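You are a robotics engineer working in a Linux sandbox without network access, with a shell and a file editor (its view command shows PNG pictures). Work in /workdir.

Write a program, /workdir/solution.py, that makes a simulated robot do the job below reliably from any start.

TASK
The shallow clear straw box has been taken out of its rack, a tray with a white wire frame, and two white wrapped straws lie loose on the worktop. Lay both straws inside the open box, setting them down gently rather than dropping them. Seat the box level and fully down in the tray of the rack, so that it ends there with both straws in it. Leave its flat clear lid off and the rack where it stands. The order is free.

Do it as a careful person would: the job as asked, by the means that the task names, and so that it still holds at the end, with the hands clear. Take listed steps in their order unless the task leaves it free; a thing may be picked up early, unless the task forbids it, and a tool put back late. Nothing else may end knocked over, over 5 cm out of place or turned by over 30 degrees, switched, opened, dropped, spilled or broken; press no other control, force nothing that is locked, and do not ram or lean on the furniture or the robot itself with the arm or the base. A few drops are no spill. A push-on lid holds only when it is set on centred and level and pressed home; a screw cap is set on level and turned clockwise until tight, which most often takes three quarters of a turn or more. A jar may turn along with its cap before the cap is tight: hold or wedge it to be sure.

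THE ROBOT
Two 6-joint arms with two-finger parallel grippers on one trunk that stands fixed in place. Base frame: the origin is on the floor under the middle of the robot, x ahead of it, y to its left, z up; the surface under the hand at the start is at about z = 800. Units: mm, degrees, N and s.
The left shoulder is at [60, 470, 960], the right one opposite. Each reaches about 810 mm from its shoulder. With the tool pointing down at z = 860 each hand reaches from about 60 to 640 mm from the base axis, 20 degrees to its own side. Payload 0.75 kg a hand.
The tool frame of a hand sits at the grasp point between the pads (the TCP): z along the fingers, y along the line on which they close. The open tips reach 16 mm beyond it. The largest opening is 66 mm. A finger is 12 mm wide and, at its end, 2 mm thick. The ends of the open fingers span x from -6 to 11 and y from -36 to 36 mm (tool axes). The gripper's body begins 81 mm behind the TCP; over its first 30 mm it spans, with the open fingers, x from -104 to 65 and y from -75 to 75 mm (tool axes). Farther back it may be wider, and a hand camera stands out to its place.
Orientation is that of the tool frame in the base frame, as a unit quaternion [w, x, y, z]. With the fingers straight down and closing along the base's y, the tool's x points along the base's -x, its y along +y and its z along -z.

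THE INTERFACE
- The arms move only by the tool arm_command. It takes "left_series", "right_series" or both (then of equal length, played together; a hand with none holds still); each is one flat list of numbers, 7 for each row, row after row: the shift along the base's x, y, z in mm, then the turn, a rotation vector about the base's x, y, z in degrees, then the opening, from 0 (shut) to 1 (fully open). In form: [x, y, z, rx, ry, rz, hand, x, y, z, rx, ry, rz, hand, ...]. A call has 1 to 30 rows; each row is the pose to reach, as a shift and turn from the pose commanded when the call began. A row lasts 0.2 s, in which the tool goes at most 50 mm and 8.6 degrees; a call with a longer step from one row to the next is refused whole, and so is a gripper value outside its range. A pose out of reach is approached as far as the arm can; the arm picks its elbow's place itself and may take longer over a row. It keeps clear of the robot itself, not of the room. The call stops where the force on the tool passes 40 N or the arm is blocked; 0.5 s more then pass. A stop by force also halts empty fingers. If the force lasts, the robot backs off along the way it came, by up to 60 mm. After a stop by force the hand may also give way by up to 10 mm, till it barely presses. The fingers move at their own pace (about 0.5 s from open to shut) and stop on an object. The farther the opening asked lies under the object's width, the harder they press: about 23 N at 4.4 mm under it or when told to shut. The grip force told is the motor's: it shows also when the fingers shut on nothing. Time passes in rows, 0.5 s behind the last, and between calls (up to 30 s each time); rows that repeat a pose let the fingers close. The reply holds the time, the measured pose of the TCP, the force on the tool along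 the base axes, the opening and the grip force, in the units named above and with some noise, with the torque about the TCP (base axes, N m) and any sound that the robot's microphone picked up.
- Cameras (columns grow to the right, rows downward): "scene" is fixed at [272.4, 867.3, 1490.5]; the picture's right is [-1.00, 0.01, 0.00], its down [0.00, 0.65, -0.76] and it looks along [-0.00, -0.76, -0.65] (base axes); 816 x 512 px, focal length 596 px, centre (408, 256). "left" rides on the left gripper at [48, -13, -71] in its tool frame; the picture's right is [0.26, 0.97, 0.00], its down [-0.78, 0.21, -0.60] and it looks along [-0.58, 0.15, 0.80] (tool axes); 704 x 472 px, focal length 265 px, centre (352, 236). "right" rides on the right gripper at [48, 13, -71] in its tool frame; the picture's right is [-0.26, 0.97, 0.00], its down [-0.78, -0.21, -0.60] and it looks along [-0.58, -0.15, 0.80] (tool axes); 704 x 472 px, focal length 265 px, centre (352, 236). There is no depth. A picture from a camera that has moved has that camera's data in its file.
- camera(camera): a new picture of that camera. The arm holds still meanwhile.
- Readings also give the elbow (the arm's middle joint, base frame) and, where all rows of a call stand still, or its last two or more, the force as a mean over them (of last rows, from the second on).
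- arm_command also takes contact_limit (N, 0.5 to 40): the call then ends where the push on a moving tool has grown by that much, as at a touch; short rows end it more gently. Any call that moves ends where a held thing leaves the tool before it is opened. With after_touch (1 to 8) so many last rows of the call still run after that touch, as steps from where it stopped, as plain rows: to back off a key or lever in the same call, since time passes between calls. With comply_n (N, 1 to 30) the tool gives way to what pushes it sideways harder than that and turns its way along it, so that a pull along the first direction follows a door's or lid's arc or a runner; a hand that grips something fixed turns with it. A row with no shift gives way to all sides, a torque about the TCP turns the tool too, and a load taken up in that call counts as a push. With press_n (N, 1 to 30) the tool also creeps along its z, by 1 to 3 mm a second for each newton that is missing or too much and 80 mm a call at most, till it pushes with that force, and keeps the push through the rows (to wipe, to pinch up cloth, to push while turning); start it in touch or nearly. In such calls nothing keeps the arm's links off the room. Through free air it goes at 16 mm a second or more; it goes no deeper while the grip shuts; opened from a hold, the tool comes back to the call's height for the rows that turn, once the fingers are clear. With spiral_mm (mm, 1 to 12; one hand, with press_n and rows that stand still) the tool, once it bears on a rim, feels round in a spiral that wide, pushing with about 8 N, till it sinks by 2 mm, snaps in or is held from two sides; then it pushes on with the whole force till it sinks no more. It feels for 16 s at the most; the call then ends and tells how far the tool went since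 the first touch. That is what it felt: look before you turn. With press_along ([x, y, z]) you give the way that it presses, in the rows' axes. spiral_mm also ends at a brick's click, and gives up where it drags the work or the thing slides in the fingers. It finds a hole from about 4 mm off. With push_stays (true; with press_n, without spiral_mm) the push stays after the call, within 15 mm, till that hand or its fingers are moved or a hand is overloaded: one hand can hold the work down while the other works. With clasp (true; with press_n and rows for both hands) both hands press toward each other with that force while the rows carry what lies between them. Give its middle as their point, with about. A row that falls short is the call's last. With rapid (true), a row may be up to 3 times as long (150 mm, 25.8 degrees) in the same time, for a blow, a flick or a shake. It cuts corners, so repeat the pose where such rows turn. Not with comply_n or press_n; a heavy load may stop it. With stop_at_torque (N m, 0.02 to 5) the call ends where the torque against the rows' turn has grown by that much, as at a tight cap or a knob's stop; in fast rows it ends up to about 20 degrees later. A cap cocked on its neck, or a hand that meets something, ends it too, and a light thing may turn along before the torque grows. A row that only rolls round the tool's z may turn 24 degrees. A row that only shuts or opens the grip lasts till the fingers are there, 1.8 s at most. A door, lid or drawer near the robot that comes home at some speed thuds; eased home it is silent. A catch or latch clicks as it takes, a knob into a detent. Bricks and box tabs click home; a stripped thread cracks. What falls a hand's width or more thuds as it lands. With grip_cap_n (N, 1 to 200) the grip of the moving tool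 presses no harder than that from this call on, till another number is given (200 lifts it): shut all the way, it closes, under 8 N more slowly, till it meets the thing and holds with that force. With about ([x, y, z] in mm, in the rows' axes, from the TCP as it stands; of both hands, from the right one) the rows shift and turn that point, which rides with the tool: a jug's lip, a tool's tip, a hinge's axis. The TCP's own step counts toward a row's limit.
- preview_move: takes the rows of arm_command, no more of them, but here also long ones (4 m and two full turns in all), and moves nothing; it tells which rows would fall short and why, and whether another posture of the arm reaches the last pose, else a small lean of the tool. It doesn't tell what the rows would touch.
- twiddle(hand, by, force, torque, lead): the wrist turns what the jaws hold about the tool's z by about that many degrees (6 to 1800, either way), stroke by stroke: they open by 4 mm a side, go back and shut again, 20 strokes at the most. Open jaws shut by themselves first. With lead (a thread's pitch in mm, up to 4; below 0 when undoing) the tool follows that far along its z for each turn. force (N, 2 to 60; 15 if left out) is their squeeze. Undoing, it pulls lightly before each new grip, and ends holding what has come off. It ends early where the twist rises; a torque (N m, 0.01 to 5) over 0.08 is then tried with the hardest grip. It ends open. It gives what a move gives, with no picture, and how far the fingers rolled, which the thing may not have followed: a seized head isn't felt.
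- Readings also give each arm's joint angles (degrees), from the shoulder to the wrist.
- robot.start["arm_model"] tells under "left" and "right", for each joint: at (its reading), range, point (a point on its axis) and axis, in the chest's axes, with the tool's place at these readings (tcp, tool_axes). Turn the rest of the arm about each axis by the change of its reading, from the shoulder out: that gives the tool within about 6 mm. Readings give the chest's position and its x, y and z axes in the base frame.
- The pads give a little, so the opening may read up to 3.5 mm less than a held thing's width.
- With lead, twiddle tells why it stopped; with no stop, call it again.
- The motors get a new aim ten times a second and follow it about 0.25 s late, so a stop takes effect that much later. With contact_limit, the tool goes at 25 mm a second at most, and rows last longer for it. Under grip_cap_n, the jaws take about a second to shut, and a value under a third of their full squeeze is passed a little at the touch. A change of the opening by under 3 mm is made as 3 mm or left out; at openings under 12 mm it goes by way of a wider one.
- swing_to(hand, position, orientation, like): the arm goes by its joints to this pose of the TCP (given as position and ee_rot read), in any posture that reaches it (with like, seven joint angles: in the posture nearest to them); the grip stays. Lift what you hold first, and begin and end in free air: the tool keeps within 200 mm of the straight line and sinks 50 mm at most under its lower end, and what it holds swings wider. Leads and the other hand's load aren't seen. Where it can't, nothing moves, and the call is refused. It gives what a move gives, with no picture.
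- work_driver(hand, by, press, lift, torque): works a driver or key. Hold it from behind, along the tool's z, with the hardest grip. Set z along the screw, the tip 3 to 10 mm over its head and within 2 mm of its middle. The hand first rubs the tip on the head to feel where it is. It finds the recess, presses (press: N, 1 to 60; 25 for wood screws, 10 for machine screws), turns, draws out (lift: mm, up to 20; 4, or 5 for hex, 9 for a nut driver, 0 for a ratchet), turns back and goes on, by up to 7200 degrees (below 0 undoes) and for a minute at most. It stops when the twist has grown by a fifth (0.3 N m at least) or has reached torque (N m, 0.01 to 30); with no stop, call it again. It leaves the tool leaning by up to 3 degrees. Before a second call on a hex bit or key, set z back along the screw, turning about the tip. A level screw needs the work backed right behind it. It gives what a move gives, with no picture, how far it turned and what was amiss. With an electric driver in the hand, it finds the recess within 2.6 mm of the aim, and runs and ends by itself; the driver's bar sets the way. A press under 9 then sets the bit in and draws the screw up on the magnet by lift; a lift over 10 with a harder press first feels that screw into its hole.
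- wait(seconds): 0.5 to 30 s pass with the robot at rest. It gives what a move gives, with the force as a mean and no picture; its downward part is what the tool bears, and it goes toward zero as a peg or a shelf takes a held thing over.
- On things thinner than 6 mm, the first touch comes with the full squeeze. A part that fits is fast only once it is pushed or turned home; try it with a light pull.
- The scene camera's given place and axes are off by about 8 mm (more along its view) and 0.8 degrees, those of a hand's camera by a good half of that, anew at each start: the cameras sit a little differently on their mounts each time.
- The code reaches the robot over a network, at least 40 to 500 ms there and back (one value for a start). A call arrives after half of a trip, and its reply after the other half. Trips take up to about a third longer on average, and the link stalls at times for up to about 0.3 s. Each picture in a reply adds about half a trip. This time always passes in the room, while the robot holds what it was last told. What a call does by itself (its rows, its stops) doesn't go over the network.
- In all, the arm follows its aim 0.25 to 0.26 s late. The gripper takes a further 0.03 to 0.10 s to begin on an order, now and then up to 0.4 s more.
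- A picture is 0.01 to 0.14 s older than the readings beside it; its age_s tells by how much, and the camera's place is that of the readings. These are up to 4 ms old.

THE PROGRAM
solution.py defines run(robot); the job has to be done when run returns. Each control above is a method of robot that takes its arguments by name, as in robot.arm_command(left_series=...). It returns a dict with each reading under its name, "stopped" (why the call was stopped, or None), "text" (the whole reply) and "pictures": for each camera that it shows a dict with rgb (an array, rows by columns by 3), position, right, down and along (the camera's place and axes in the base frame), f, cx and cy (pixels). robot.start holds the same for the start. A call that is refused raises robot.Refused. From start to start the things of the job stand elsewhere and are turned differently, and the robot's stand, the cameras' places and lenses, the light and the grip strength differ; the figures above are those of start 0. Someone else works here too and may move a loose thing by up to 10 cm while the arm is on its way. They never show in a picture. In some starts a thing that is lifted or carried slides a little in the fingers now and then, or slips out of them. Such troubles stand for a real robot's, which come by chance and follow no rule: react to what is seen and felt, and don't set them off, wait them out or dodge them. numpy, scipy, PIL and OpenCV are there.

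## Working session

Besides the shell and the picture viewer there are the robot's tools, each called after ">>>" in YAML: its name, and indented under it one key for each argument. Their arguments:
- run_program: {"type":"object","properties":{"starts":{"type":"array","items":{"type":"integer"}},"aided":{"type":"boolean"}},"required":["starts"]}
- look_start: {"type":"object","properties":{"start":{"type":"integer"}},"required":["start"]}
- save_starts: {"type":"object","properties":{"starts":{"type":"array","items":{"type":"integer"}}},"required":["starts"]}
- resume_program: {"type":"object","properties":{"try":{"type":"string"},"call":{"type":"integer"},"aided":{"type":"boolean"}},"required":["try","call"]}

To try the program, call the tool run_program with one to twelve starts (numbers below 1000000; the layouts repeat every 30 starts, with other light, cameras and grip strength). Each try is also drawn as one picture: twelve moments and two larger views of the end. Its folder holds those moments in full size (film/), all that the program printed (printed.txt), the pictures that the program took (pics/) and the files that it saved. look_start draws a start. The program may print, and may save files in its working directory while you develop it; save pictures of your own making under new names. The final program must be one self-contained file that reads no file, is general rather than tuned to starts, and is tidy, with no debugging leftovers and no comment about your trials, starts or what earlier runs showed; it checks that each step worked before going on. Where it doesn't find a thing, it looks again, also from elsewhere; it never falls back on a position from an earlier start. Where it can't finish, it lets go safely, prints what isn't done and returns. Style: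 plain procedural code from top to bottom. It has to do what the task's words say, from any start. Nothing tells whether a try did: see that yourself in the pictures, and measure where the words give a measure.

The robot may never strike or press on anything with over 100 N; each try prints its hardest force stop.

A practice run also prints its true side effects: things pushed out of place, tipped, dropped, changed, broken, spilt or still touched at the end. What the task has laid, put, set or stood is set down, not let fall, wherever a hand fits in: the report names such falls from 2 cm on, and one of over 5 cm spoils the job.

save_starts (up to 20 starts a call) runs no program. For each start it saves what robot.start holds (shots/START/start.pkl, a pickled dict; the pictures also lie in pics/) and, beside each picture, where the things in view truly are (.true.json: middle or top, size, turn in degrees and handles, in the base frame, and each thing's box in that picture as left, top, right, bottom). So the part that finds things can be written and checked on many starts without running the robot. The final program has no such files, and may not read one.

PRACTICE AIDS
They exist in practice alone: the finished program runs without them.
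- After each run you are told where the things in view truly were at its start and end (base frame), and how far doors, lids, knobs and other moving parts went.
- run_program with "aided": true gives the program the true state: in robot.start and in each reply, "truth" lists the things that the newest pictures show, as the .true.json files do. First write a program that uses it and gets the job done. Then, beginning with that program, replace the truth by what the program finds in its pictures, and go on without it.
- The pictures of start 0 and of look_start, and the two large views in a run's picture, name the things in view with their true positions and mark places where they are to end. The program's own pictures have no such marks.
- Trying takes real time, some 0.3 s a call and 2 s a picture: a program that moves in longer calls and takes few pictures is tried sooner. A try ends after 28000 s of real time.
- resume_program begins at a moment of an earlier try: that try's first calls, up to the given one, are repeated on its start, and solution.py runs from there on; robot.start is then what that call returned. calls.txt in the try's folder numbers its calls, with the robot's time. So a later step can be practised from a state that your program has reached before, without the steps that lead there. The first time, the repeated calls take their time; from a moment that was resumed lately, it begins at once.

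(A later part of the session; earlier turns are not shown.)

View /workdir/dev/ends.png

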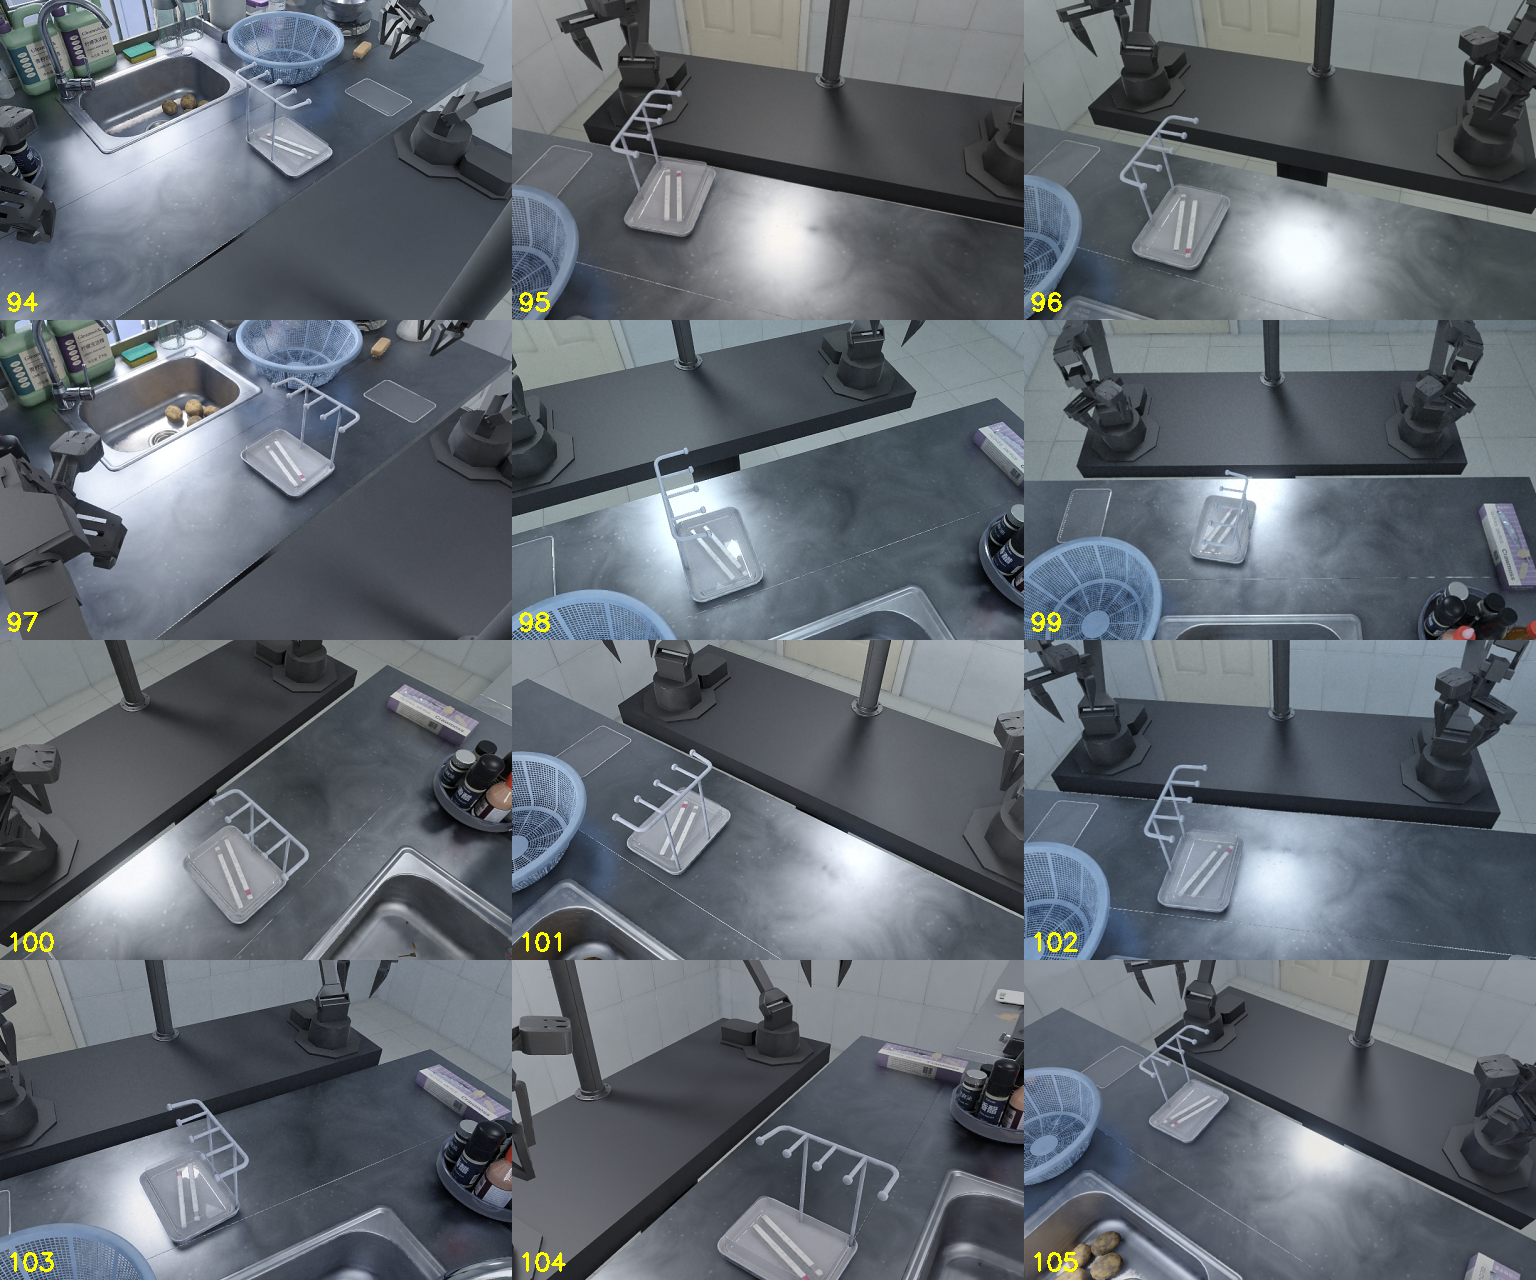

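View /workdir/runs/073_start97/film.png

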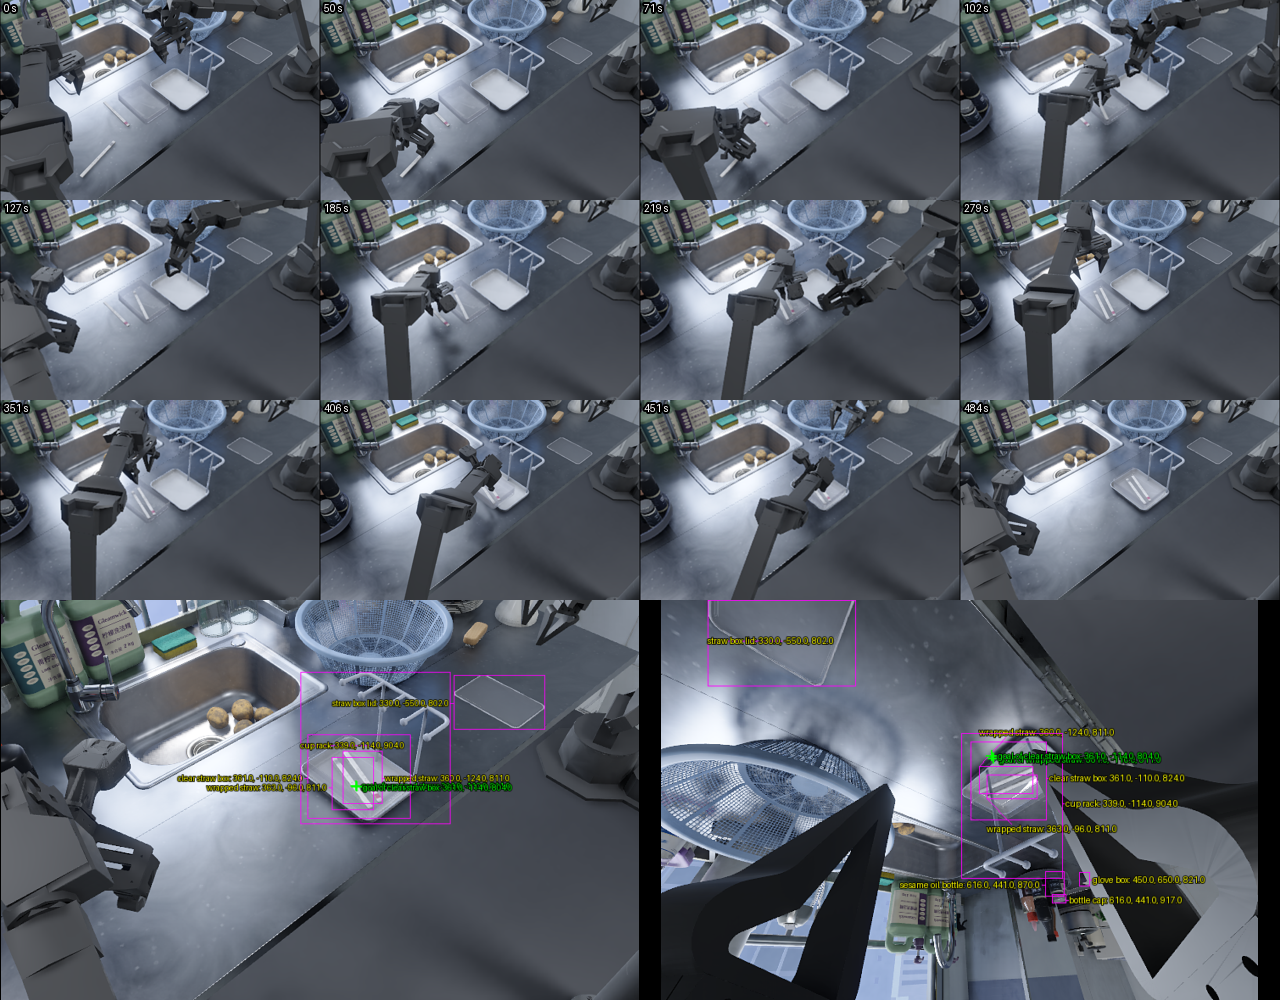

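View /workdir/runs/073_start102/film.png

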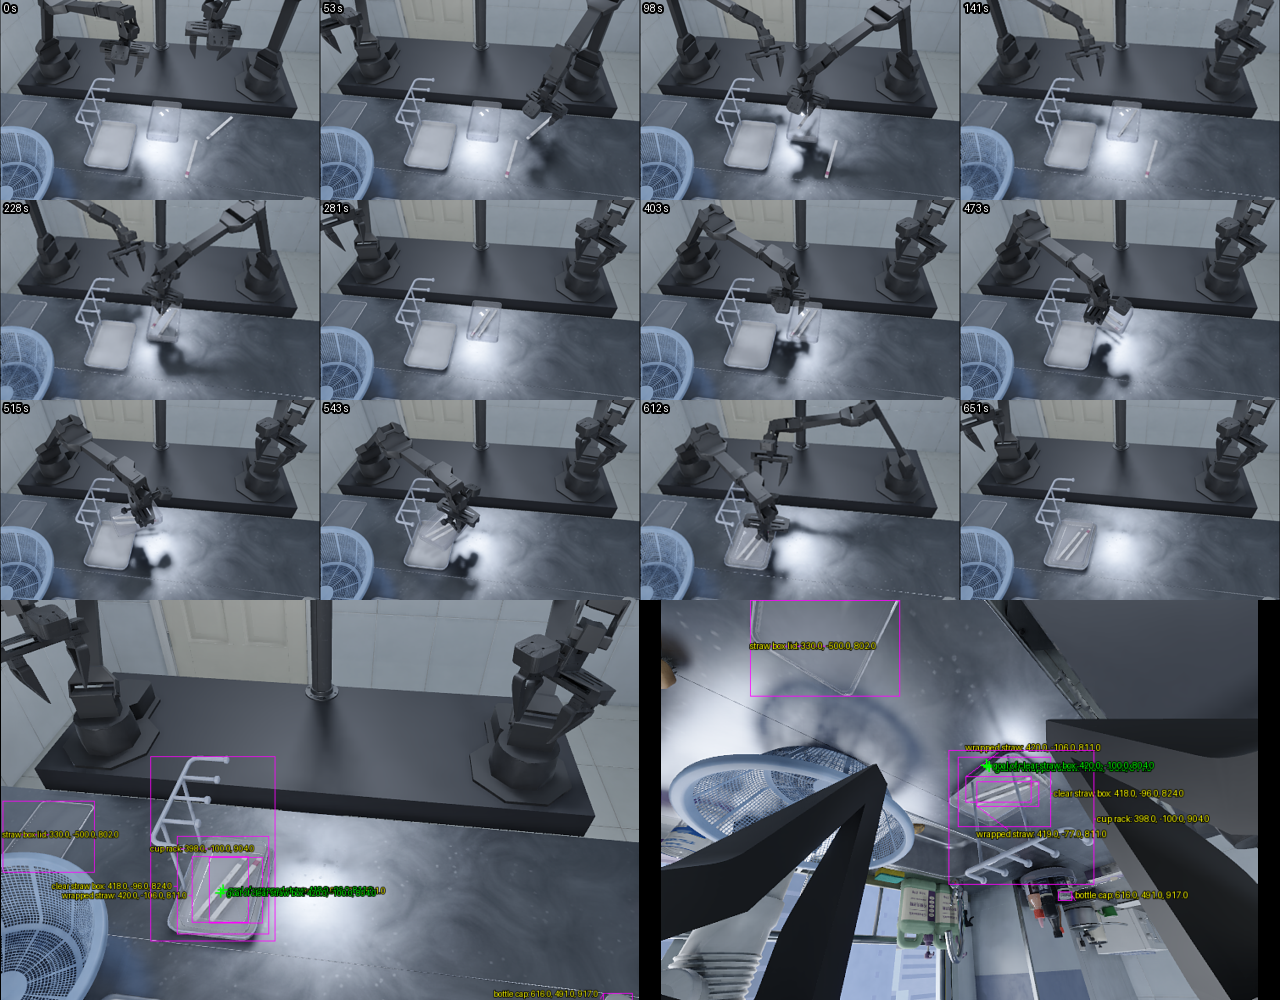

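>>> run_program:
  starts: [106,107,108,109,110,111,112,113,114,115,116,117]
  aided: false

```text
start 106: the program ran to its end; ended at 503 s after 207 calls; force stops 0; side effects: none; picture: runs/074_start106/film.png
truly, at the start (base frame, mm): wrapped straw middle [396.0, 267.0, 803.0], turned 105.0 degrees; clear straw box middle [368.0, 22.0, 820.0], turned 81.0 degrees; wrapped straw middle [389.0, 200.0, 803.0], turned -95.0 degrees; cup rack top [321.0, -206.0, 804.0], turned 100.0 degrees; cup rack middle [300.0, -210.0, 904.0], turned 100.0 degrees; bottle cap middle [616.0, 441.0, 917.0], turned -30.0 degrees; bottle cap middle [671.0, 399.0, 954.0], turned -20.0 degrees; sesame oil bottle middle [616.0, 441.0, 870.0], turned -30.0 degrees; bottle cap middle [663.0, 456.0, 930.0], turned -50.0 degrees; vinegar bottle middle [671.0, 399.0, 880.0], turned -20.0 degrees; chilli oil bottle middle [663.0, 456.0, 877.0], turned -50.0 degrees; bottle cap middle [731.0, 413.0, 981.0], turned 2.0 degrees; bottle cap middle [711.0, 481.0, 1035.0], turned -10.0 degrees
truly, at the end (base frame, mm): wrapped straw middle [327.0, -219.0, 811.0], turned -59.0 degrees; clear straw box middle [320.0, -204.0, 824.0], turned -80.0 degrees; wrapped straw middle [317.0, -190.0, 811.0], turned 120.0 degrees; cup rack top [321.0, -206.0, 804.0], turned 100.0 degrees; cup rack middle [300.0, -210.0, 904.0], turned 100.0 degrees; straw box lid middle [330.0, -550.0, 802.0], turned -90.0 degrees; bottle cap middle [616.0, 441.0, 917.0], turned -30.0 degrees; glove box middle [450.0, 650.0, 821.0], turned -90.0 degrees
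truly, parts that move: turntable tray turns from 0 (shut) to 360 (open) degrees: -0 at the start, -0 to -0 on the way, -0 at the end; left sink cupboard door turns from 0 (shut) to 108 (open) degrees: 0 at the start, 0 to 0 on the way, 0 at the end; top left unit drawer slides from 0 (shut) to 273 (open) mm: 0 at the start, 0 to 0 on the way, 0 at the end
Both straws lie in the box, and the box is seated.

start 107: the program ran to its end; ended at 465 s after 185 calls; force stops 0; side effects: none; picture: runs/074_start107/film.png
truly, at the start (base frame, mm): wrapped straw middle [448.0, 250.0, 803.0], turned 20.0 degrees; clear straw box middle [447.0, 50.0, 820.0], turned 98.0 degrees; wrapped straw middle [309.0, 256.0, 803.0], turned -59.0 degrees; cup rack top [378.0, -124.0, 804.0], turned 92.0 degrees; cup rack middle [356.0, -125.0, 904.0], turned 92.0 degrees; bottle cap middle [616.0, 441.0, 917.0], turned -30.0 degrees; bottle cap middle [671.0, 399.0, 954.0], turned -20.0 degrees
truly, at the end (base frame, mm): wrapped straw middle [378.0, -135.0, 811.0], turned 112.0 degrees; clear straw box middle [378.0, -119.0, 824.0], turned 92.0 degrees; wrapped straw middle [378.0, -105.0, 811.0], turned -67.0 degrees; cup rack top [378.0, -124.0, 804.0], turned 92.0 degrees; straw box lid middle [330.0, -550.0, 802.0], turned -90.0 degrees; cup rack middle [356.0, -125.0, 904.0], turned 92.0 degrees; bottle cap middle [616.0, 441.0, 917.0], turned -30.0 degrees; glove box middle [450.0, 650.0, 821.0], turned -90.0 degrees; sesame oil bottle middle [616.0, 441.0, 870.0], turned -30.0 degrees
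truly, parts that move: top left unit drawer slides from 0 (shut) to 273 (open) mm: 0 at the start, 0 to 0 on the way, 0 at the end; turntable tray turns from 0 (shut) to 360 (open) degrees: -0 at the start, -0 to -0 on the way, -0 at the end; left sink cupboard door turns from 0 (shut) to 108 (open) degrees: 0 at the start, 0 to 0 on the way, 0 at the end; strainer bail turns from 0 (shut) to 180 (open) degrees: -0 at the start, -0 to -0 on the way, -0 at the end
Setback: the first straw is no longer where it was
Both straws lie in the box, and the box is seated.

start 108: the program ran to its end; ended at 563 s after 228 calls; force stops 0; side effects: none; picture: runs/074_start108/film.png
truly, at the start (base frame, mm): wrapped straw middle [421.0, 180.0, 803.0], turned -130.0 degrees; clear straw box middle [396.0, 50.0, 820.0], turned 90.0 degrees; wrapped straw middle [488.0, 303.0, 803.0], turned -56.0 degrees; cup rack top [349.0, -149.0, 804.0], turned -163.0 degrees; cup rack middle [355.0, -170.0, 904.0], turned -163.0 degrees; bottle cap middle [666.0, 491.0, 917.0], turned -30.0 degrees; bottle cap middle [721.0, 449.0, 954.0], turned -20.0 degrees; sesame oil bottle middle [666.0, 491.0, 870.0], turned -30.0 degrees
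truly, at the end (base frame, mm): wrapped straw middle [333.0, -155.0, 811.0], turned -143.0 degrees; clear straw box middle [346.0, -152.0, 824.0], turned 17.0 degrees; wrapped straw middle [359.0, -149.0, 811.0], turned -143.0 degrees; cup rack top [349.0, -149.0, 804.0], turned -163.0 degrees; straw box lid middle [380.0, -500.0, 802.0], turned -90.0 degrees; cup rack middle [355.0, -170.0, 904.0], turned -163.0 degrees
truly, parts that move: turntable tray turns from 0 (shut) to 360 (open) degrees: -0 at the start, -0 to -0 on the way, -0 at the end; top left unit drawer slides from 0 (shut) to 273 (open) mm: 0 at the start, 0 to 0 on the way, 0 at the end; left sink cupboard door turns from 0 (shut) to 108 (open) degrees: 0 at the start, 0 to 0 on the way, 0 at the end; right sink cupboard door turns from 0 (shut) to 108 (open) degrees: 0 at the start, 0 to 0 on the way, 0 at the end
Setback: the first straw is no longer where it was
Both straws lie in the box, and the box is seated.

start 109: the program ran to its end; ended at 525 s after 209 calls; force stops 0; side effects: none; picture: runs/074_start109/film.png
truly, at the start (base frame, mm): wrapped straw middle [449.0, 152.0, 803.0], turned -69.0 degrees; clear straw box middle [324.0, 7.0, 820.0], turned 87.0 degrees; wrapped straw middle [336.0, 337.0, 803.0], turned 160.0 degrees; cup rack top [310.0, -218.0, 804.0], turned 153.0 degrees; cup rack middle [300.0, -238.0, 904.0], turned 153.0 degrees; bottle cap middle [671.0, 399.0, 954.0], turned -20.0 degrees
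truly, at the end (base frame, mm): wrapped straw middle [319.0, -223.0, 811.0], turned 174.0 degrees; clear straw box middle [305.0, -217.0, 824.0], turned -26.0 degrees; wrapped straw middle [295.0, -210.0, 811.0], turned -6.0 degrees; cup rack top [310.0, -218.0, 804.0], turned 153.0 degrees; cup rack middle [300.0, -238.0, 904.0], turned 153.0 degrees; straw box lid middle [330.0, -550.0, 802.0], turned -90.0 degrees; bottle cap middle [616.0, 441.0, 917.0], turned -30.0 degrees; glove box middle [450.0, 650.0, 821.0], turned -90.0 degrees; sesame oil bottle middle [616.0, 441.0, 870.0], turned -30.0 degrees
truly, parts that move: top left unit drawer slides from 0 (shut) to 273 (open) mm: 0 at the start, 0 to 0 on the way, 0 at the end; turntable tray turns from 0 (shut) to 360 (open) degrees: -0 at the start, -0 to -0 on the way, -0 at the end; left sink cupboard door turns from 0 (shut) to 108 (open) degrees: 0 at the start, 0 to 0 on the way, 0 at the end; right sink cupboard door turns from 0 (shut) to 108 (open) degrees: 0 at the start, 0 to 0 on the way, 0 at the end
Setback: the second straw is no longer where it was
Both straws lie in the box, and the box is seated.

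start 110: the program ran to its end; ended at 506 s after 213 calls; force stops 0; side effects: none; picture: runs/074_start110/film.png
truly, at the start (base frame, mm): wrapped straw middle [277.0, 164.0, 803.0], turned 70.0 degrees; clear straw box middle [389.0, 52.0, 820.0], turned -89.0 degrees; wrapped straw middle [355.0, 251.0, 803.0], turned -117.0 degrees; cup rack top [300.0, -198.0, 804.0], turned 14.0 degrees; cup rack middle [295.0, -177.0, 904.0], turned 14.0 degrees; bottle cap middle [616.0, 441.0, 917.0], turned -30.0 degrees; bottle cap middle [671.0, 399.0, 954.0], turned -20.0 degrees; sesame oil bottle middle [616.0, 441.0, 870.0], turned -30.0 degrees; bottle cap middle [663.0, 456.0, 930.0], turned -50.0 degrees; vinegar bottle middle [671.0, 399.0, 880.0], turned -20.0 degrees; bottle cap middle [731.0, 413.0, 981.0], turned 2.0 degrees; chilli oil bottle middle [663.0, 456.0, 877.0], turned -50.0 degrees; bottle cap middle [711.0, 481.0, 1035.0], turned -10.0 degrees; jar lid middle [638.0, 528.0, 902.0], turned -90.0 degrees
truly, at the end (base frame, mm): wrapped straw middle [317.0, -198.0, 811.0], turned 174.0 degrees; clear straw box middle [304.0, -200.0, 824.0], turned 14.0 degrees; wrapped straw middle [291.0, -202.0, 811.0], turned -6.0 degrees; cup rack top [300.0, -198.0, 804.0], turned 14.0 degrees; cup rack middle [295.0, -177.0, 904.0], turned 14.0 degrees; straw box lid middle [330.0, -550.0, 802.0], turned -90.0 degrees; bottle cap middle [616.0, 441.0, 917.0], turned -30.0 degrees; glove box middle [450.0, 650.0, 821.0], turned -90.0 degrees; sesame oil bottle middle [616.0, 441.0, 870.0], turned -30.0 degrees
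truly, parts that move: turntable tray turns from 0 (shut) to 360 (open) degrees: -0 at the start, -0 to -0 on the way, -0 at the end; left sink cupboard door turns from 0 (shut) to 108 (open) degrees: 0 at the start, 0 to 0 on the way, 0 at the end
Setback: the first straw is no longer where it was
Both straws lie in the box, and the box is seated.

start 111: the program ran to its end; ended at 575 s after 243 calls; force stops 0; side effects: none; picture: runs/074_start111/film.png
truly, at the start (base frame, mm): wrapped straw middle [322.0, 140.0, 803.0], turned -97.0 degrees; clear straw box middle [321.0, 13.0, 820.0], turned 84.0 degrees; wrapped straw middle [378.0, 285.0, 803.0], turned -125.0 degrees; cup rack top [420.0, -150.0, 804.0], turned 90.0 degrees; cup rack middle [398.0, -150.0, 904.0], turned 90.0 degrees; bottle cap middle [616.0, 441.0, 917.0], turned -30.0 degrees; bottle cap middle [671.0, 399.0, 954.0], turned -20.0 degrees; sesame oil bottle middle [616.0, 441.0, 870.0], turned -30.0 degrees; vinegar bottle middle [671.0, 399.0, 880.0], turned -20.0 degrees; bottle cap middle [663.0, 456.0, 930.0], turned -50.0 degrees; chilli oil bottle middle [663.0, 456.0, 877.0], turned -50.0 degrees; bottle cap middle [731.0, 413.0, 981.0], turned 2.0 degrees; oyster sauce bottle middle [731.0, 413.0, 897.0], turned 2.0 degrees
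truly, at the end (base frame, mm): wrapped straw middle [415.0, -131.0, 811.0], turned 70.0 degrees; clear straw box middle [416.0, -148.0, 824.0], turned -91.0 degrees; wrapped straw middle [416.0, -162.0, 810.0], turned 69.0 degrees; cup rack top [420.0, -150.0, 804.0], turned 90.0 degrees; straw box lid middle [330.0, -550.0, 802.0], turned -90.0 degrees; cup rack middle [398.0, -150.0, 904.0], turned 90.0 degrees; bottle cap middle [616.0, 441.0, 917.0], turned -30.0 degrees; glove box middle [450.0, 650.0, 821.0], turned -90.0 degrees
truly, parts that move: turntable tray turns from 0 (shut) to 360 (open) degrees: -0 at the start, -0 to -0 on the way, -0 at the end; left sink cupboard door turns from 0 (shut) to 108 (open) degrees: 0 at the start, 0 to 0 on the way, 0 at the end
Setback: the fingers have missed the first straw
Both straws lie in the box, and the box is seated.

start 112: the program ran to its end; ended at 724 s after 299 calls; force stops 0; side effects: none; picture: runs/074_start112/film.png
truly, at the start (base frame, mm): wrapped straw middle [390.0, 150.0, 803.0], turned -90.0 degrees; clear straw box middle [447.0, 41.0, 820.0], turned 77.0 degrees; wrapped straw middle [415.0, 228.0, 803.0], turned 130.0 degrees; cup rack top [311.0, -147.0, 804.0], turned -92.0 degrees; cup rack middle [333.0, -148.0, 904.0], turned -92.0 degrees; bottle cap middle [616.0, 441.0, 917.0], turned -30.0 degrees; bottle cap middle [671.0, 399.0, 954.0], turned -20.0 degrees; sesame oil bottle middle [616.0, 441.0, 870.0], turned -30.0 degrees; bottle cap middle [663.0, 456.0, 930.0], turned -50.0 degrees; vinegar bottle middle [671.0, 399.0, 880.0], turned -20.0 degrees; bottle cap middle [731.0, 413.0, 981.0], turned 2.0 degrees; bottle cap middle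 [711.0, 481.0, 1035.0], turned -10.0 degrees; chilli oil bottle middle [663.0, 456.0, 877.0], turned -50.0 degrees
truly, at the end (base frame, mm): wrapped straw middle [314.0, -138.0, 811.0], turned -73.0 degrees; clear straw box middle [311.0, -151.0, 824.0], turned 87.0 degrees; wrapped straw middle [311.0, -166.0, 811.0], turned 107.0 degrees; cup rack top [311.0, -147.0, 804.0], turned -92.0 degrees; straw box lid middle [330.0, -550.0, 802.0], turned -90.0 degrees; cup rack middle [333.0, -148.0, 904.0], turned -92.0 degrees; bottle cap middle [616.0, 441.0, 917.0], turned -30.0 degrees; glove box middle [450.0, 650.0, 821.0], turned -90.0 degrees; sesame oil bottle middle [616.0, 441.0, 870.0], turned -30.0 degrees
truly, parts that move: left sink cupboard door turns from 0 (shut) to 108 (open) degrees: 0 at the start, 0 to 0 on the way, 0 at the end; strainer bail turns from 0 (shut) to 180 (open) degrees: -0 at the start, -0 to -0 on the way, -0 at the end; turntable tray turns from 0 (shut) to 360 (open) degrees: -0 at the start, -0 to -0 on the way, -0 at the end; top left unit drawer slides from 0 (shut) to 273 (open) mm: 0 at the start, 0 to 0 on the way, 0 at the end; right sink cupboard door turns from 0 (shut) to 108 (open) degrees: 0 at the start, 0 to 0 on the way, 0 at the end
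Setback: the fingers have missed the second straw
Both straws lie in the box, and the box is seated.

start 113: the program ran to its end; ended at 725 s after 259 calls; force stops 0; side effects: none; picture: runs/074_start113/film.png
truly, at the start (base frame, mm): wrapped straw middle [390.0, 150.0, 803.0], turned -90.0 degrees; clear straw box middle [456.0, 65.0, 820.0], turned -87.0 degrees; wrapped straw middle [287.0, 203.0, 803.0], turned 70.0 degrees; cup rack top [396.0, -152.0, 804.0], turned 84.0 degrees; cup rack middle [374.0, -150.0, 904.0], turned 84.0 degrees; bottle cap middle [616.0, 441.0, 917.0], turned -30.0 degrees; bottle cap middle [671.0, 399.0, 954.0], turned -20.0 degrees; sesame oil bottle middle [616.0, 441.0, 870.0], turned -30.0 degrees; bottle cap middle [663.0, 456.0, 930.0], turned -50.0 degrees; vinegar bottle middle [671.0, 399.0, 880.0], turned -20.0 degrees; chilli oil bottle middle [663.0, 456.0, 877.0], turned -50.0 degrees; bottle cap middle [731.0, 413.0, 981.0], turned 2.0 degrees; bottle cap middle [711.0, 481.0, 1035.0], turned -10.0 degrees
truly, at the end (base frame, mm): wrapped straw middle [398.0, -133.0, 811.0], turned 65.0 degrees; clear straw box middle [397.0, -149.0, 824.0], turned 85.0 degrees; wrapped straw middle [396.0, -162.0, 811.0], turned -114.0 degrees; cup rack top [396.0, -152.0, 804.0], turned 84.0 degrees; straw box lid middle [330.0, -550.0, 802.0], turned -90.0 degrees; cup rack middle [374.0, -150.0, 904.0], turned 84.0 degrees; bottle cap middle [616.0, 441.0, 917.0], turned -30.0 degrees; glove box middle [450.0, 650.0, 821.0], turned -90.0 degrees
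truly, parts that move: left sink cupboard door turns from 0 (shut) to 108 (open) degrees: 0 at the start, 0 to 0 on the way, 0 at the end; turntable tray turns from 0 (shut) to 360 (open) degrees: -0 at the start, -0 to -0 on the way, -0 at the end
Setback: the first straw is no longer where it was
Setback: there is no room to set the box down
Setback: there is no clear way for the right hand
Both straws lie in the box, and the box is seated.

start 114: the program ran to its end; ended at 487 s after 199 calls; force stops 0; side effects: none; picture: runs/074_start114/film.png
truly, at the start (base frame, mm): wrapped straw middle [366.0, 163.0, 803.0], turned -84.0 degrees; clear straw box middle [342.0, -17.0, 820.0], turned -97.0 degrees; wrapped straw middle [477.0, 273.0, 803.0], turned -15.0 degrees; cup rack top [394.0, -235.0, 804.0], turned -175.0 degrees; cup rack middle [396.0, -257.0, 904.0], turned -175.0 degrees
truly, at the end (base frame, mm): wrapped straw middle [405.0, -238.0, 811.0], turned 166.0 degrees; clear straw box middle [391.0, -239.0, 824.0], turned -174.0 degrees; wrapped straw middle [376.0, -241.0, 811.0], turned -14.0 degrees; cup rack top [394.0, -235.0, 804.0], turned -175.0 degrees; cup rack middle [396.0, -257.0, 904.0], turned -175.0 degrees; straw box lid middle [380.0, -600.0, 802.0], turned -90.0 degrees; glove box middle [500.0, 600.0, 821.0], turned -90.0 degrees; top left unit drawer middle [399.0, 505.0, 689.0], slid to 0.0 (shut 0.0, open 273.0)
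truly, parts that move: top left unit drawer slides from 0 (shut) to 273 (open) mm: 0 at the start, 0 to 0 on the way, 0 at the end; left sink cupboard door turns from 0 (shut) to 108 (open) degrees: 0 at the start, 0 to 0 on the way, 0 at the end; turntable tray turns from 0 (shut) to 360 (open) degrees: -0 at the start, -0 to -0 on the way, -0 at the end; right sink cupboard door turns from 0 (shut) to 108 (open) degrees: 0 at the start, 0 to 0 on the way, 0 at the end
Both straws lie in the box, and the box is seated.

start 115: the program ran to its end; ended at 425 s after 181 calls; force stops 0; side effects: none; picture: runs/074_start115/film.png
truly, at the start (base frame, mm): wrapped straw middle [363.0, 185.0, 803.0], turned -90.0 degrees; clear straw box middle [431.0, 62.0, 820.0], turned -88.0 degrees; wrapped straw middle [370.0, 352.0, 803.0], turned -15.0 degrees; cup rack top [337.0, -119.0, 804.0], turned 87.0 degrees; cup rack middle [315.0, -118.0, 904.0], turned 87.0 degrees; bottle cap middle [616.0, 441.0, 917.0], turned -30.0 degrees; bottle cap middle [671.0, 399.0, 954.0], turned -20.0 degrees; sesame oil bottle middle [616.0, 441.0, 870.0], turned -30.0 degrees; bottle cap middle [663.0, 456.0, 930.0], turned -50.0 degrees
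truly, at the end (base frame, mm): wrapped straw middle [339.0, -130.0, 811.0], turned -73.0 degrees; clear straw box middle [338.0, -115.0, 824.0], turned -93.0 degrees; wrapped straw middle [336.0, -101.0, 811.0], turned -73.0 degrees; cup rack top [337.0, -119.0, 804.0], turned 87.0 degrees; straw box lid middle [330.0, -550.0, 802.0], turned -90.0 degrees; cup rack middle [315.0, -118.0, 904.0], turned 87.0 degrees; bottle cap middle [616.0, 441.0, 917.0], turned -30.0 degrees; glove box middle [450.0, 650.0, 821.0], turned -90.0 degrees
truly, parts that move: turntable tray turns from 0 (shut) to 360 (open) degrees: -0 at the start, -0 to -0 on the way, -0 at the end; top left unit drawer slides from 0 (shut) to 273 (open) mm: 0 at the start, 0 to 0 on the way, 0 at the end; left sink cupboard door turns from 0 (shut) to 108 (open) degrees: 0 at the start, 0 to 0 on the way, 0 at the end; strainer bail turns from 0 (shut) to 180 (open) degrees: -0 at the start, -0 to -0 on the way, -0 at the end
Both straws lie in the box, and the box is seated.

start 116: the program ran to its end; ended at 479 s after 203 calls; force stops 0; side effects: none; picture: runs/074_start116/film.png
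truly, at the start (base frame, mm): wrapped straw middle [319.0, 307.0, 803.0], turned 87.0 degrees; clear straw box middle [311.0, 85.0, 820.0], turned 113.0 degrees; wrapped straw middle [287.0, 244.0, 803.0], turned 92.0 degrees; cup rack top [324.0, -138.0, 804.0], turned 174.0 degrees; cup rack middle [322.0, -160.0, 904.0], turned 174.0 degrees; bottle cap middle [616.0, 491.0, 917.0], turned -30.0 degrees; bottle cap middle [671.0, 449.0, 954.0], turned -20.0 degrees; sesame oil bottle middle [616.0, 491.0, 870.0], turned -30.0 degrees; bottle cap middle [663.0, 506.0, 930.0], turned -50.0 degrees; vinegar bottle middle [671.0, 449.0, 880.0], turned -20.0 degrees; bottle cap middle [711.0, 531.0, 1035.0], turned -10.0 degrees; bottle cap middle [731.0, 463.0, 981.0], turned 2.0 degrees; chilli oil bottle middle [663.0, 506.0, 877.0], turned -50.0 degrees; jar lid middle [638.0, 578.0, 902.0], turned -90.0 degrees; soy sauce bottle middle [711.0, 531.0, 930.0], turned -10.0 degrees; pepper jar middle [638.0, 578.0, 863.0], turned -90.0 degrees
truly, at the end (base frame, mm): wrapped straw middle [307.0, -137.0, 811.0], turned -26.0 degrees; clear straw box middle [321.0, -137.0, 824.0], turned -6.0 degrees; wrapped straw middle [336.0, -138.0, 811.0], turned -26.0 degrees; cup rack top [324.0, -138.0, 804.0], turned 174.0 degrees; straw box lid middle [330.0, -500.0, 802.0], turned -90.0 degrees; cup rack middle [322.0, -160.0, 904.0], turned 174.0 degrees; bottle cap middle [616.0, 491.0, 917.0], turned -30.0 degrees
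truly, parts that move: top left unit drawer slides from 0 (shut) to 273 (open) mm: 0 at the start, 0 to 0 on the way, 0 at the end; left sink cupboard door turns from 0 (shut) to 108 (open) degrees: 0 at the start, 0 to 0 on the way, 0 at the end; turntable tray turns from 0 (shut) to 360 (open) degrees: -0 at the start, -0 to -0 on the way, -0 at the end; right sink cupboard door turns from 0 (shut) to 108 (open) degrees: 0 at the start, 0 to 0 on the way, 0 at the end
Both straws lie in the box, and the box is seated.

start 117: the program ran to its end; ended at 706 s after 250 calls; force stops 0; side effects: none; picture: runs/074_start117/film.png
truly, at the start (base frame, mm): wrapped straw middle [459.0, 180.0, 803.0], turned 94.0 degrees; clear straw box middle [303.0, 16.0, 820.0], turned 84.0 degrees; wrapped straw middle [340.0, 348.0, 803.0], turned 158.0 degrees; cup rack top [420.0, -150.0, 804.0], turned 90.0 degrees; cup rack middle [398.0, -150.0, 904.0], turned 90.0 degrees
truly, at the end (base frame, mm): wrapped straw middle [420.0, -159.0, 811.0], turned -70.0 degrees; clear straw box middle [420.0, -144.0, 824.0], turned -90.0 degrees; wrapped straw middle [419.0, -133.0, 811.0], turned -71.0 degrees; cup rack top [420.0, -150.0, 804.0], turned 90.0 degrees; straw box lid middle [330.0, -550.0, 802.0], turned -90.0 degrees; cup rack middle [398.0, -150.0, 904.0], turned 90.0 degrees; bottle cap middle [616.0, 441.0, 917.0], turned -30.0 degrees; glove box middle [450.0, 650.0, 821.0], turned -90.0 degrees; sesame oil bottle middle [616.0, 441.0, 870.0], turned -30.0 degrees
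truly, parts that move: top left unit drawer slides from 0 (shut) to 273 (open) mm: 0 at the start, 0 to 0 on the way, 0 at the end; turntable tray turns from 0 (shut) to 360 (open) degrees: -0 at the start, -0 to -0 on the way, -0 at the end; left sink cupboard door turns from 0 (shut) to 108 (open) degrees: 0 at the start, 0 to 0 on the way, 0 at the end
Setback: the first straw is no longer where it was
Setback: the right arm was stopped: stopped in row 5 (right hand): the held thing left the tool; the commanded pose is now the measured one
Both straws lie in the box, and the box is seated.
```

```bash
cd /workdir && md5sum solution.py runs/074_start117/solution.py && python - <<'EOF'
import cv2,numpy as np,glob
ims=[]
for n in range(106,118):
    p=sorted(glob.glob('/workdir/runs/074_start%d/pics/*scene.png'%n))
    im=cv2.resize(cv2.imread(p[-1]),(512,320),interpolation=cv2.INTER_AREA)
    cv2.putText(im,str(n),(6,310),0,.8,(0,255,255),2);ims.append(im)
cv2.imwrite('/workdir/dev/ends.png',np.vstack([np.hstack(ims[i:i+3]) for i in range(0,12,3)]))
f=[cv2.imread('/workdir/runs/074_start%d/film.png'%n)[:600] for n in (111,112,113,117)]
cv2.imwrite('/workdir/dev/v.png',np.vstack(f[:2]));cv2.imwrite('/workdir/dev/v2.png',np.vstack(f[2:]))
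EOF
cat runs/07[34]_start*/printed.txt | sed -E 's/(first|second) //; s/stopped in row.*the held/the held/; s/(left|right) (arm|hand)/\2/' | sort | uniq -c
```

```text
f1d9db0c4b528098fee267a71903d15d  solution.py
f1d9db0c4b528098fee267a71903d15d  runs/074_start117/solution.py
     24 Both straws lie in the box, and the box is seated.
      3 Setback: the arm was stopped: the held thing left the tool; the commanded pose is now the measured one
      1 Setback: the box has slid in the fingers
      2 Setback: the fingers have missed the straw
      9 Setback: the straw is no longer where it was
      1 Setback: there is no clear way for the hand
      1 Setback: there is no room to set the box down
```

View /workdir/dev/ends.png

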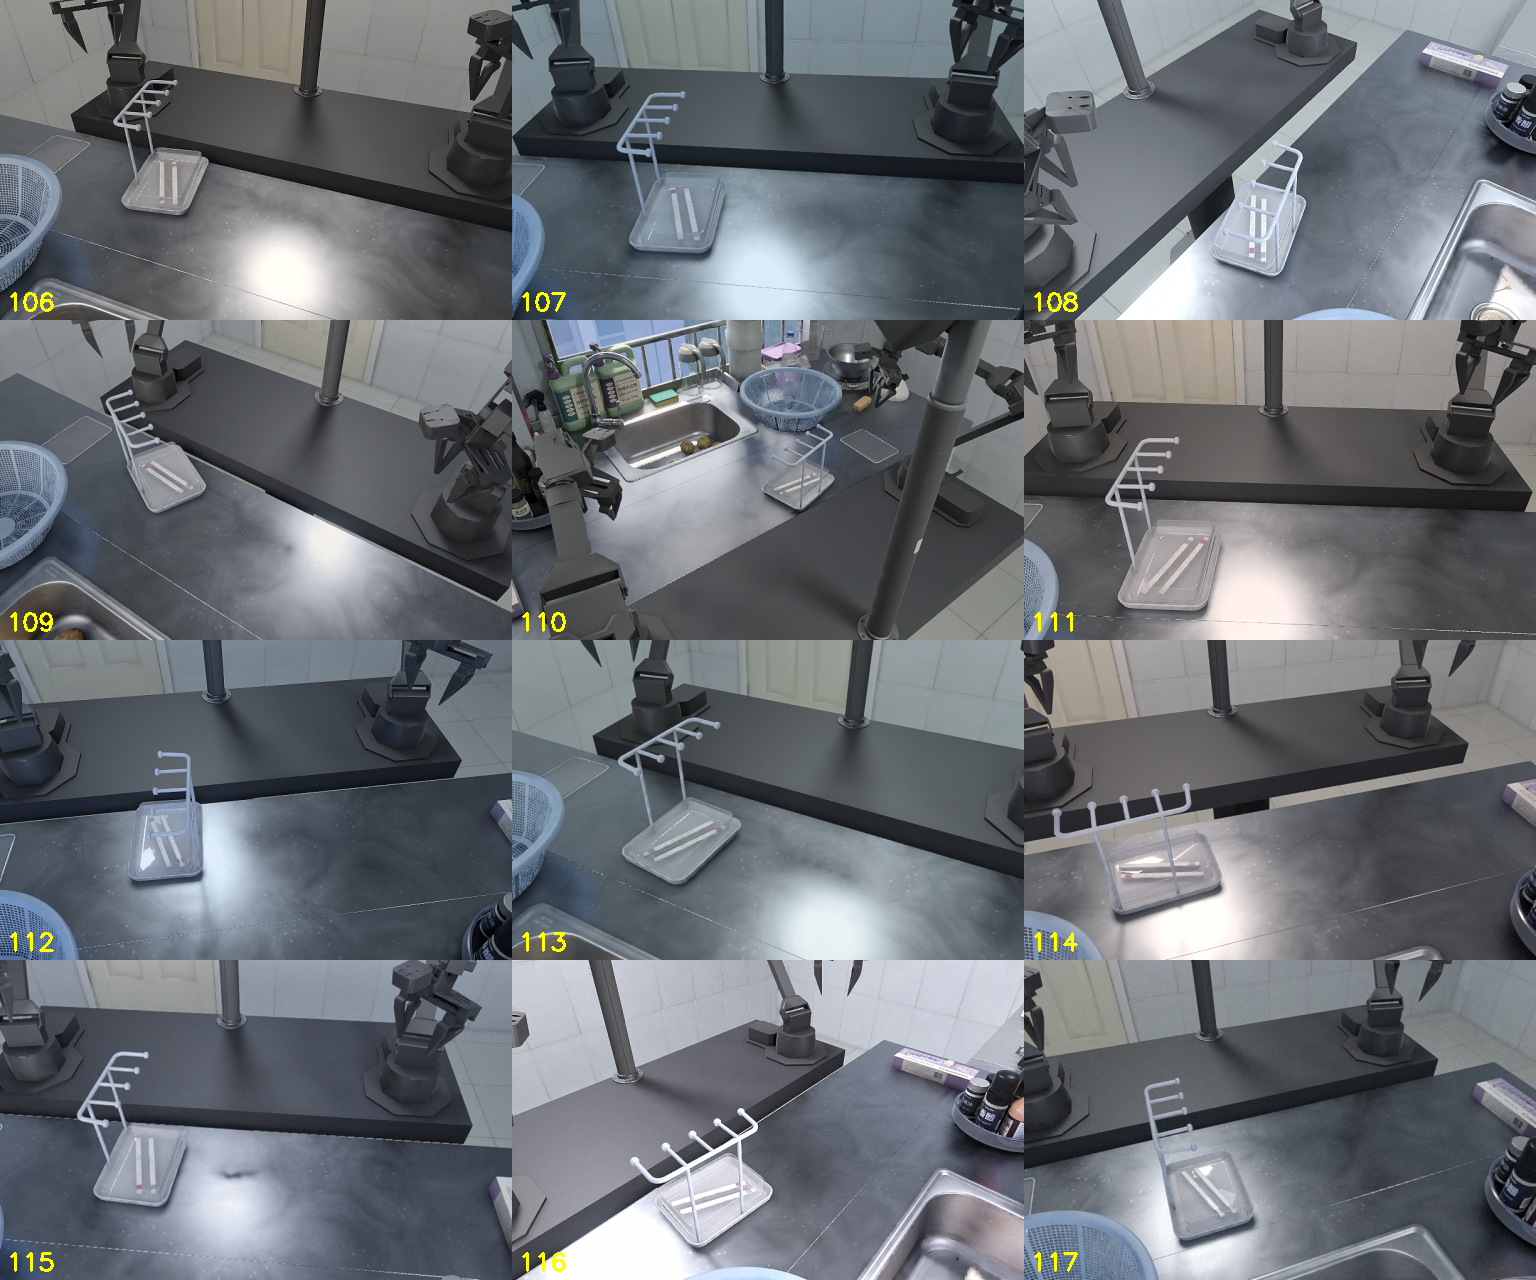

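View /workdir/dev/v.png

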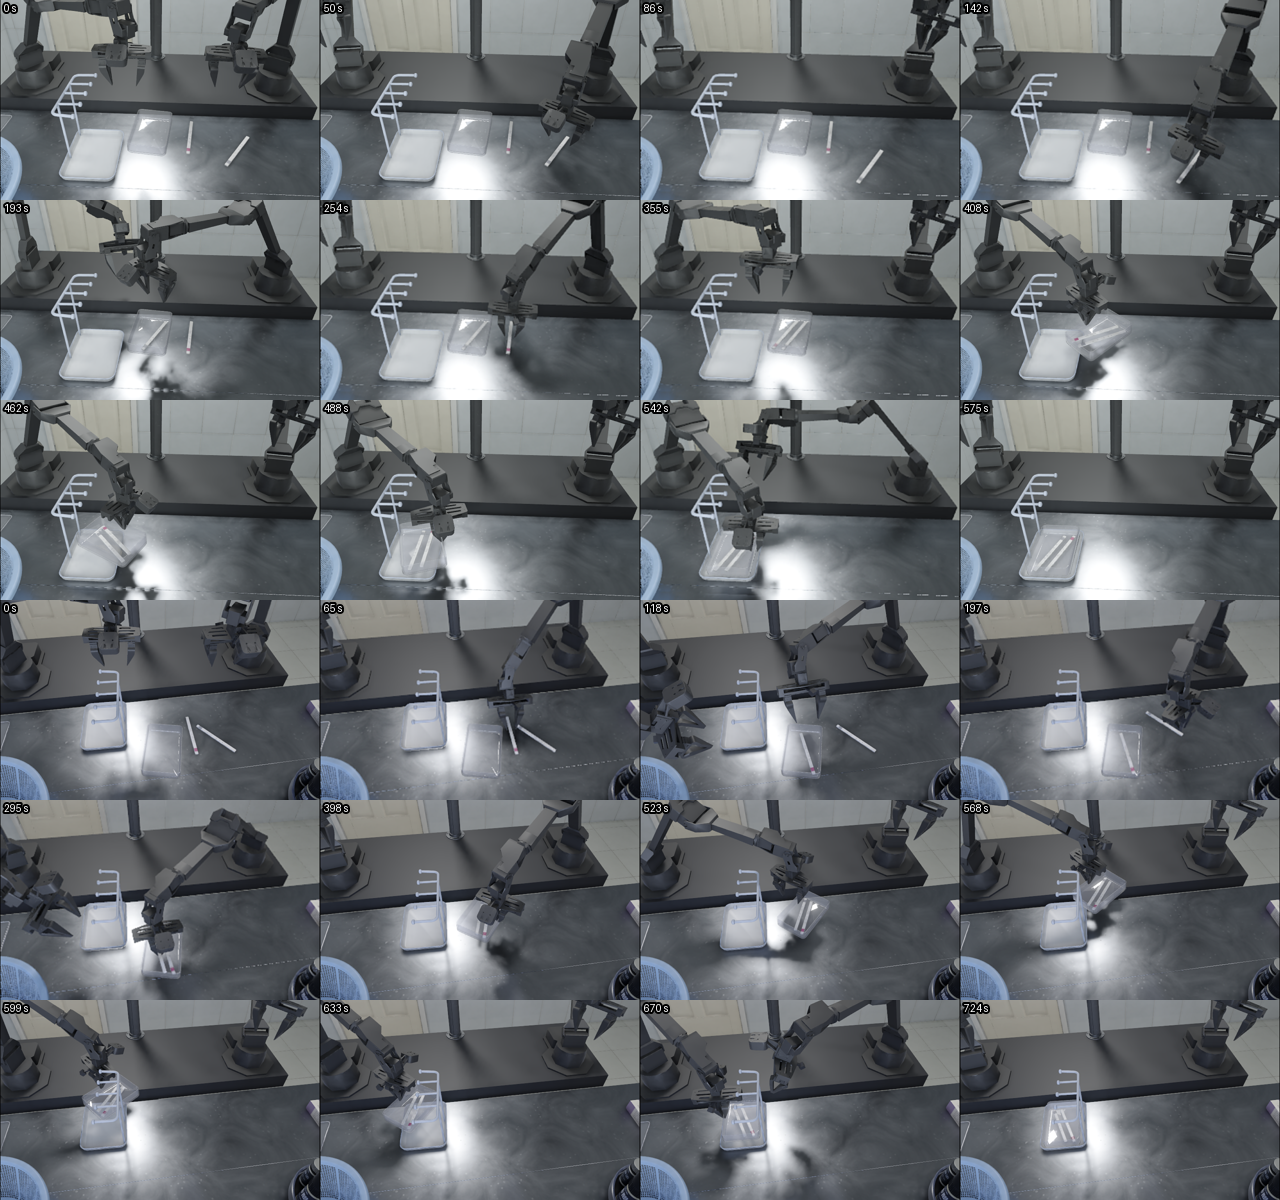

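View /workdir/dev/v2.png

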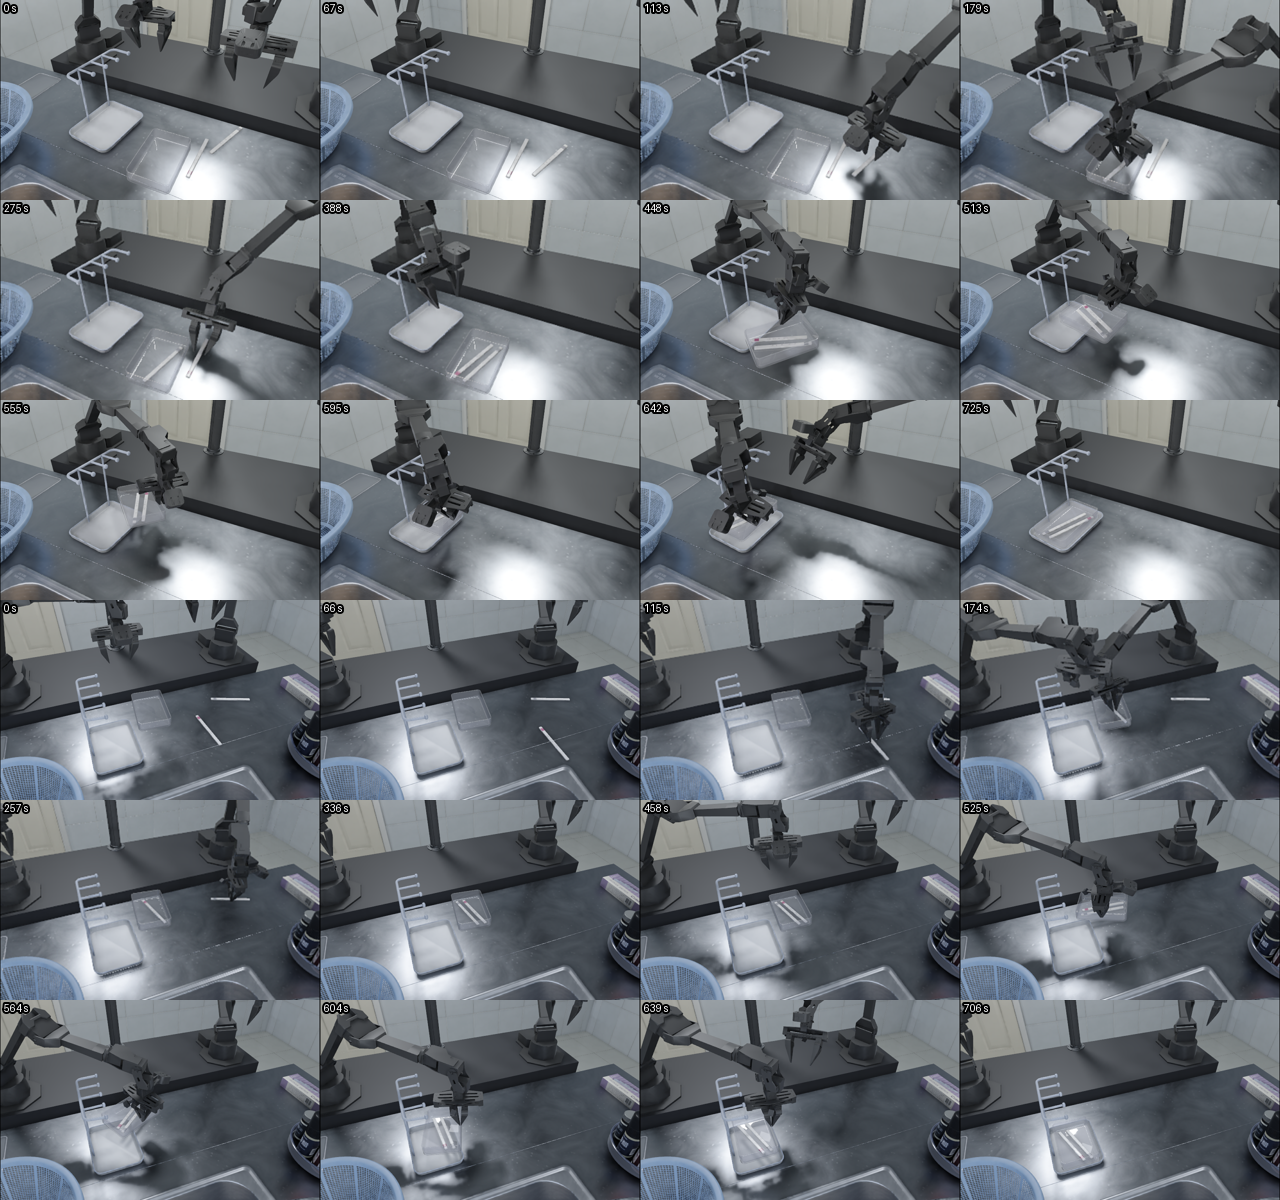

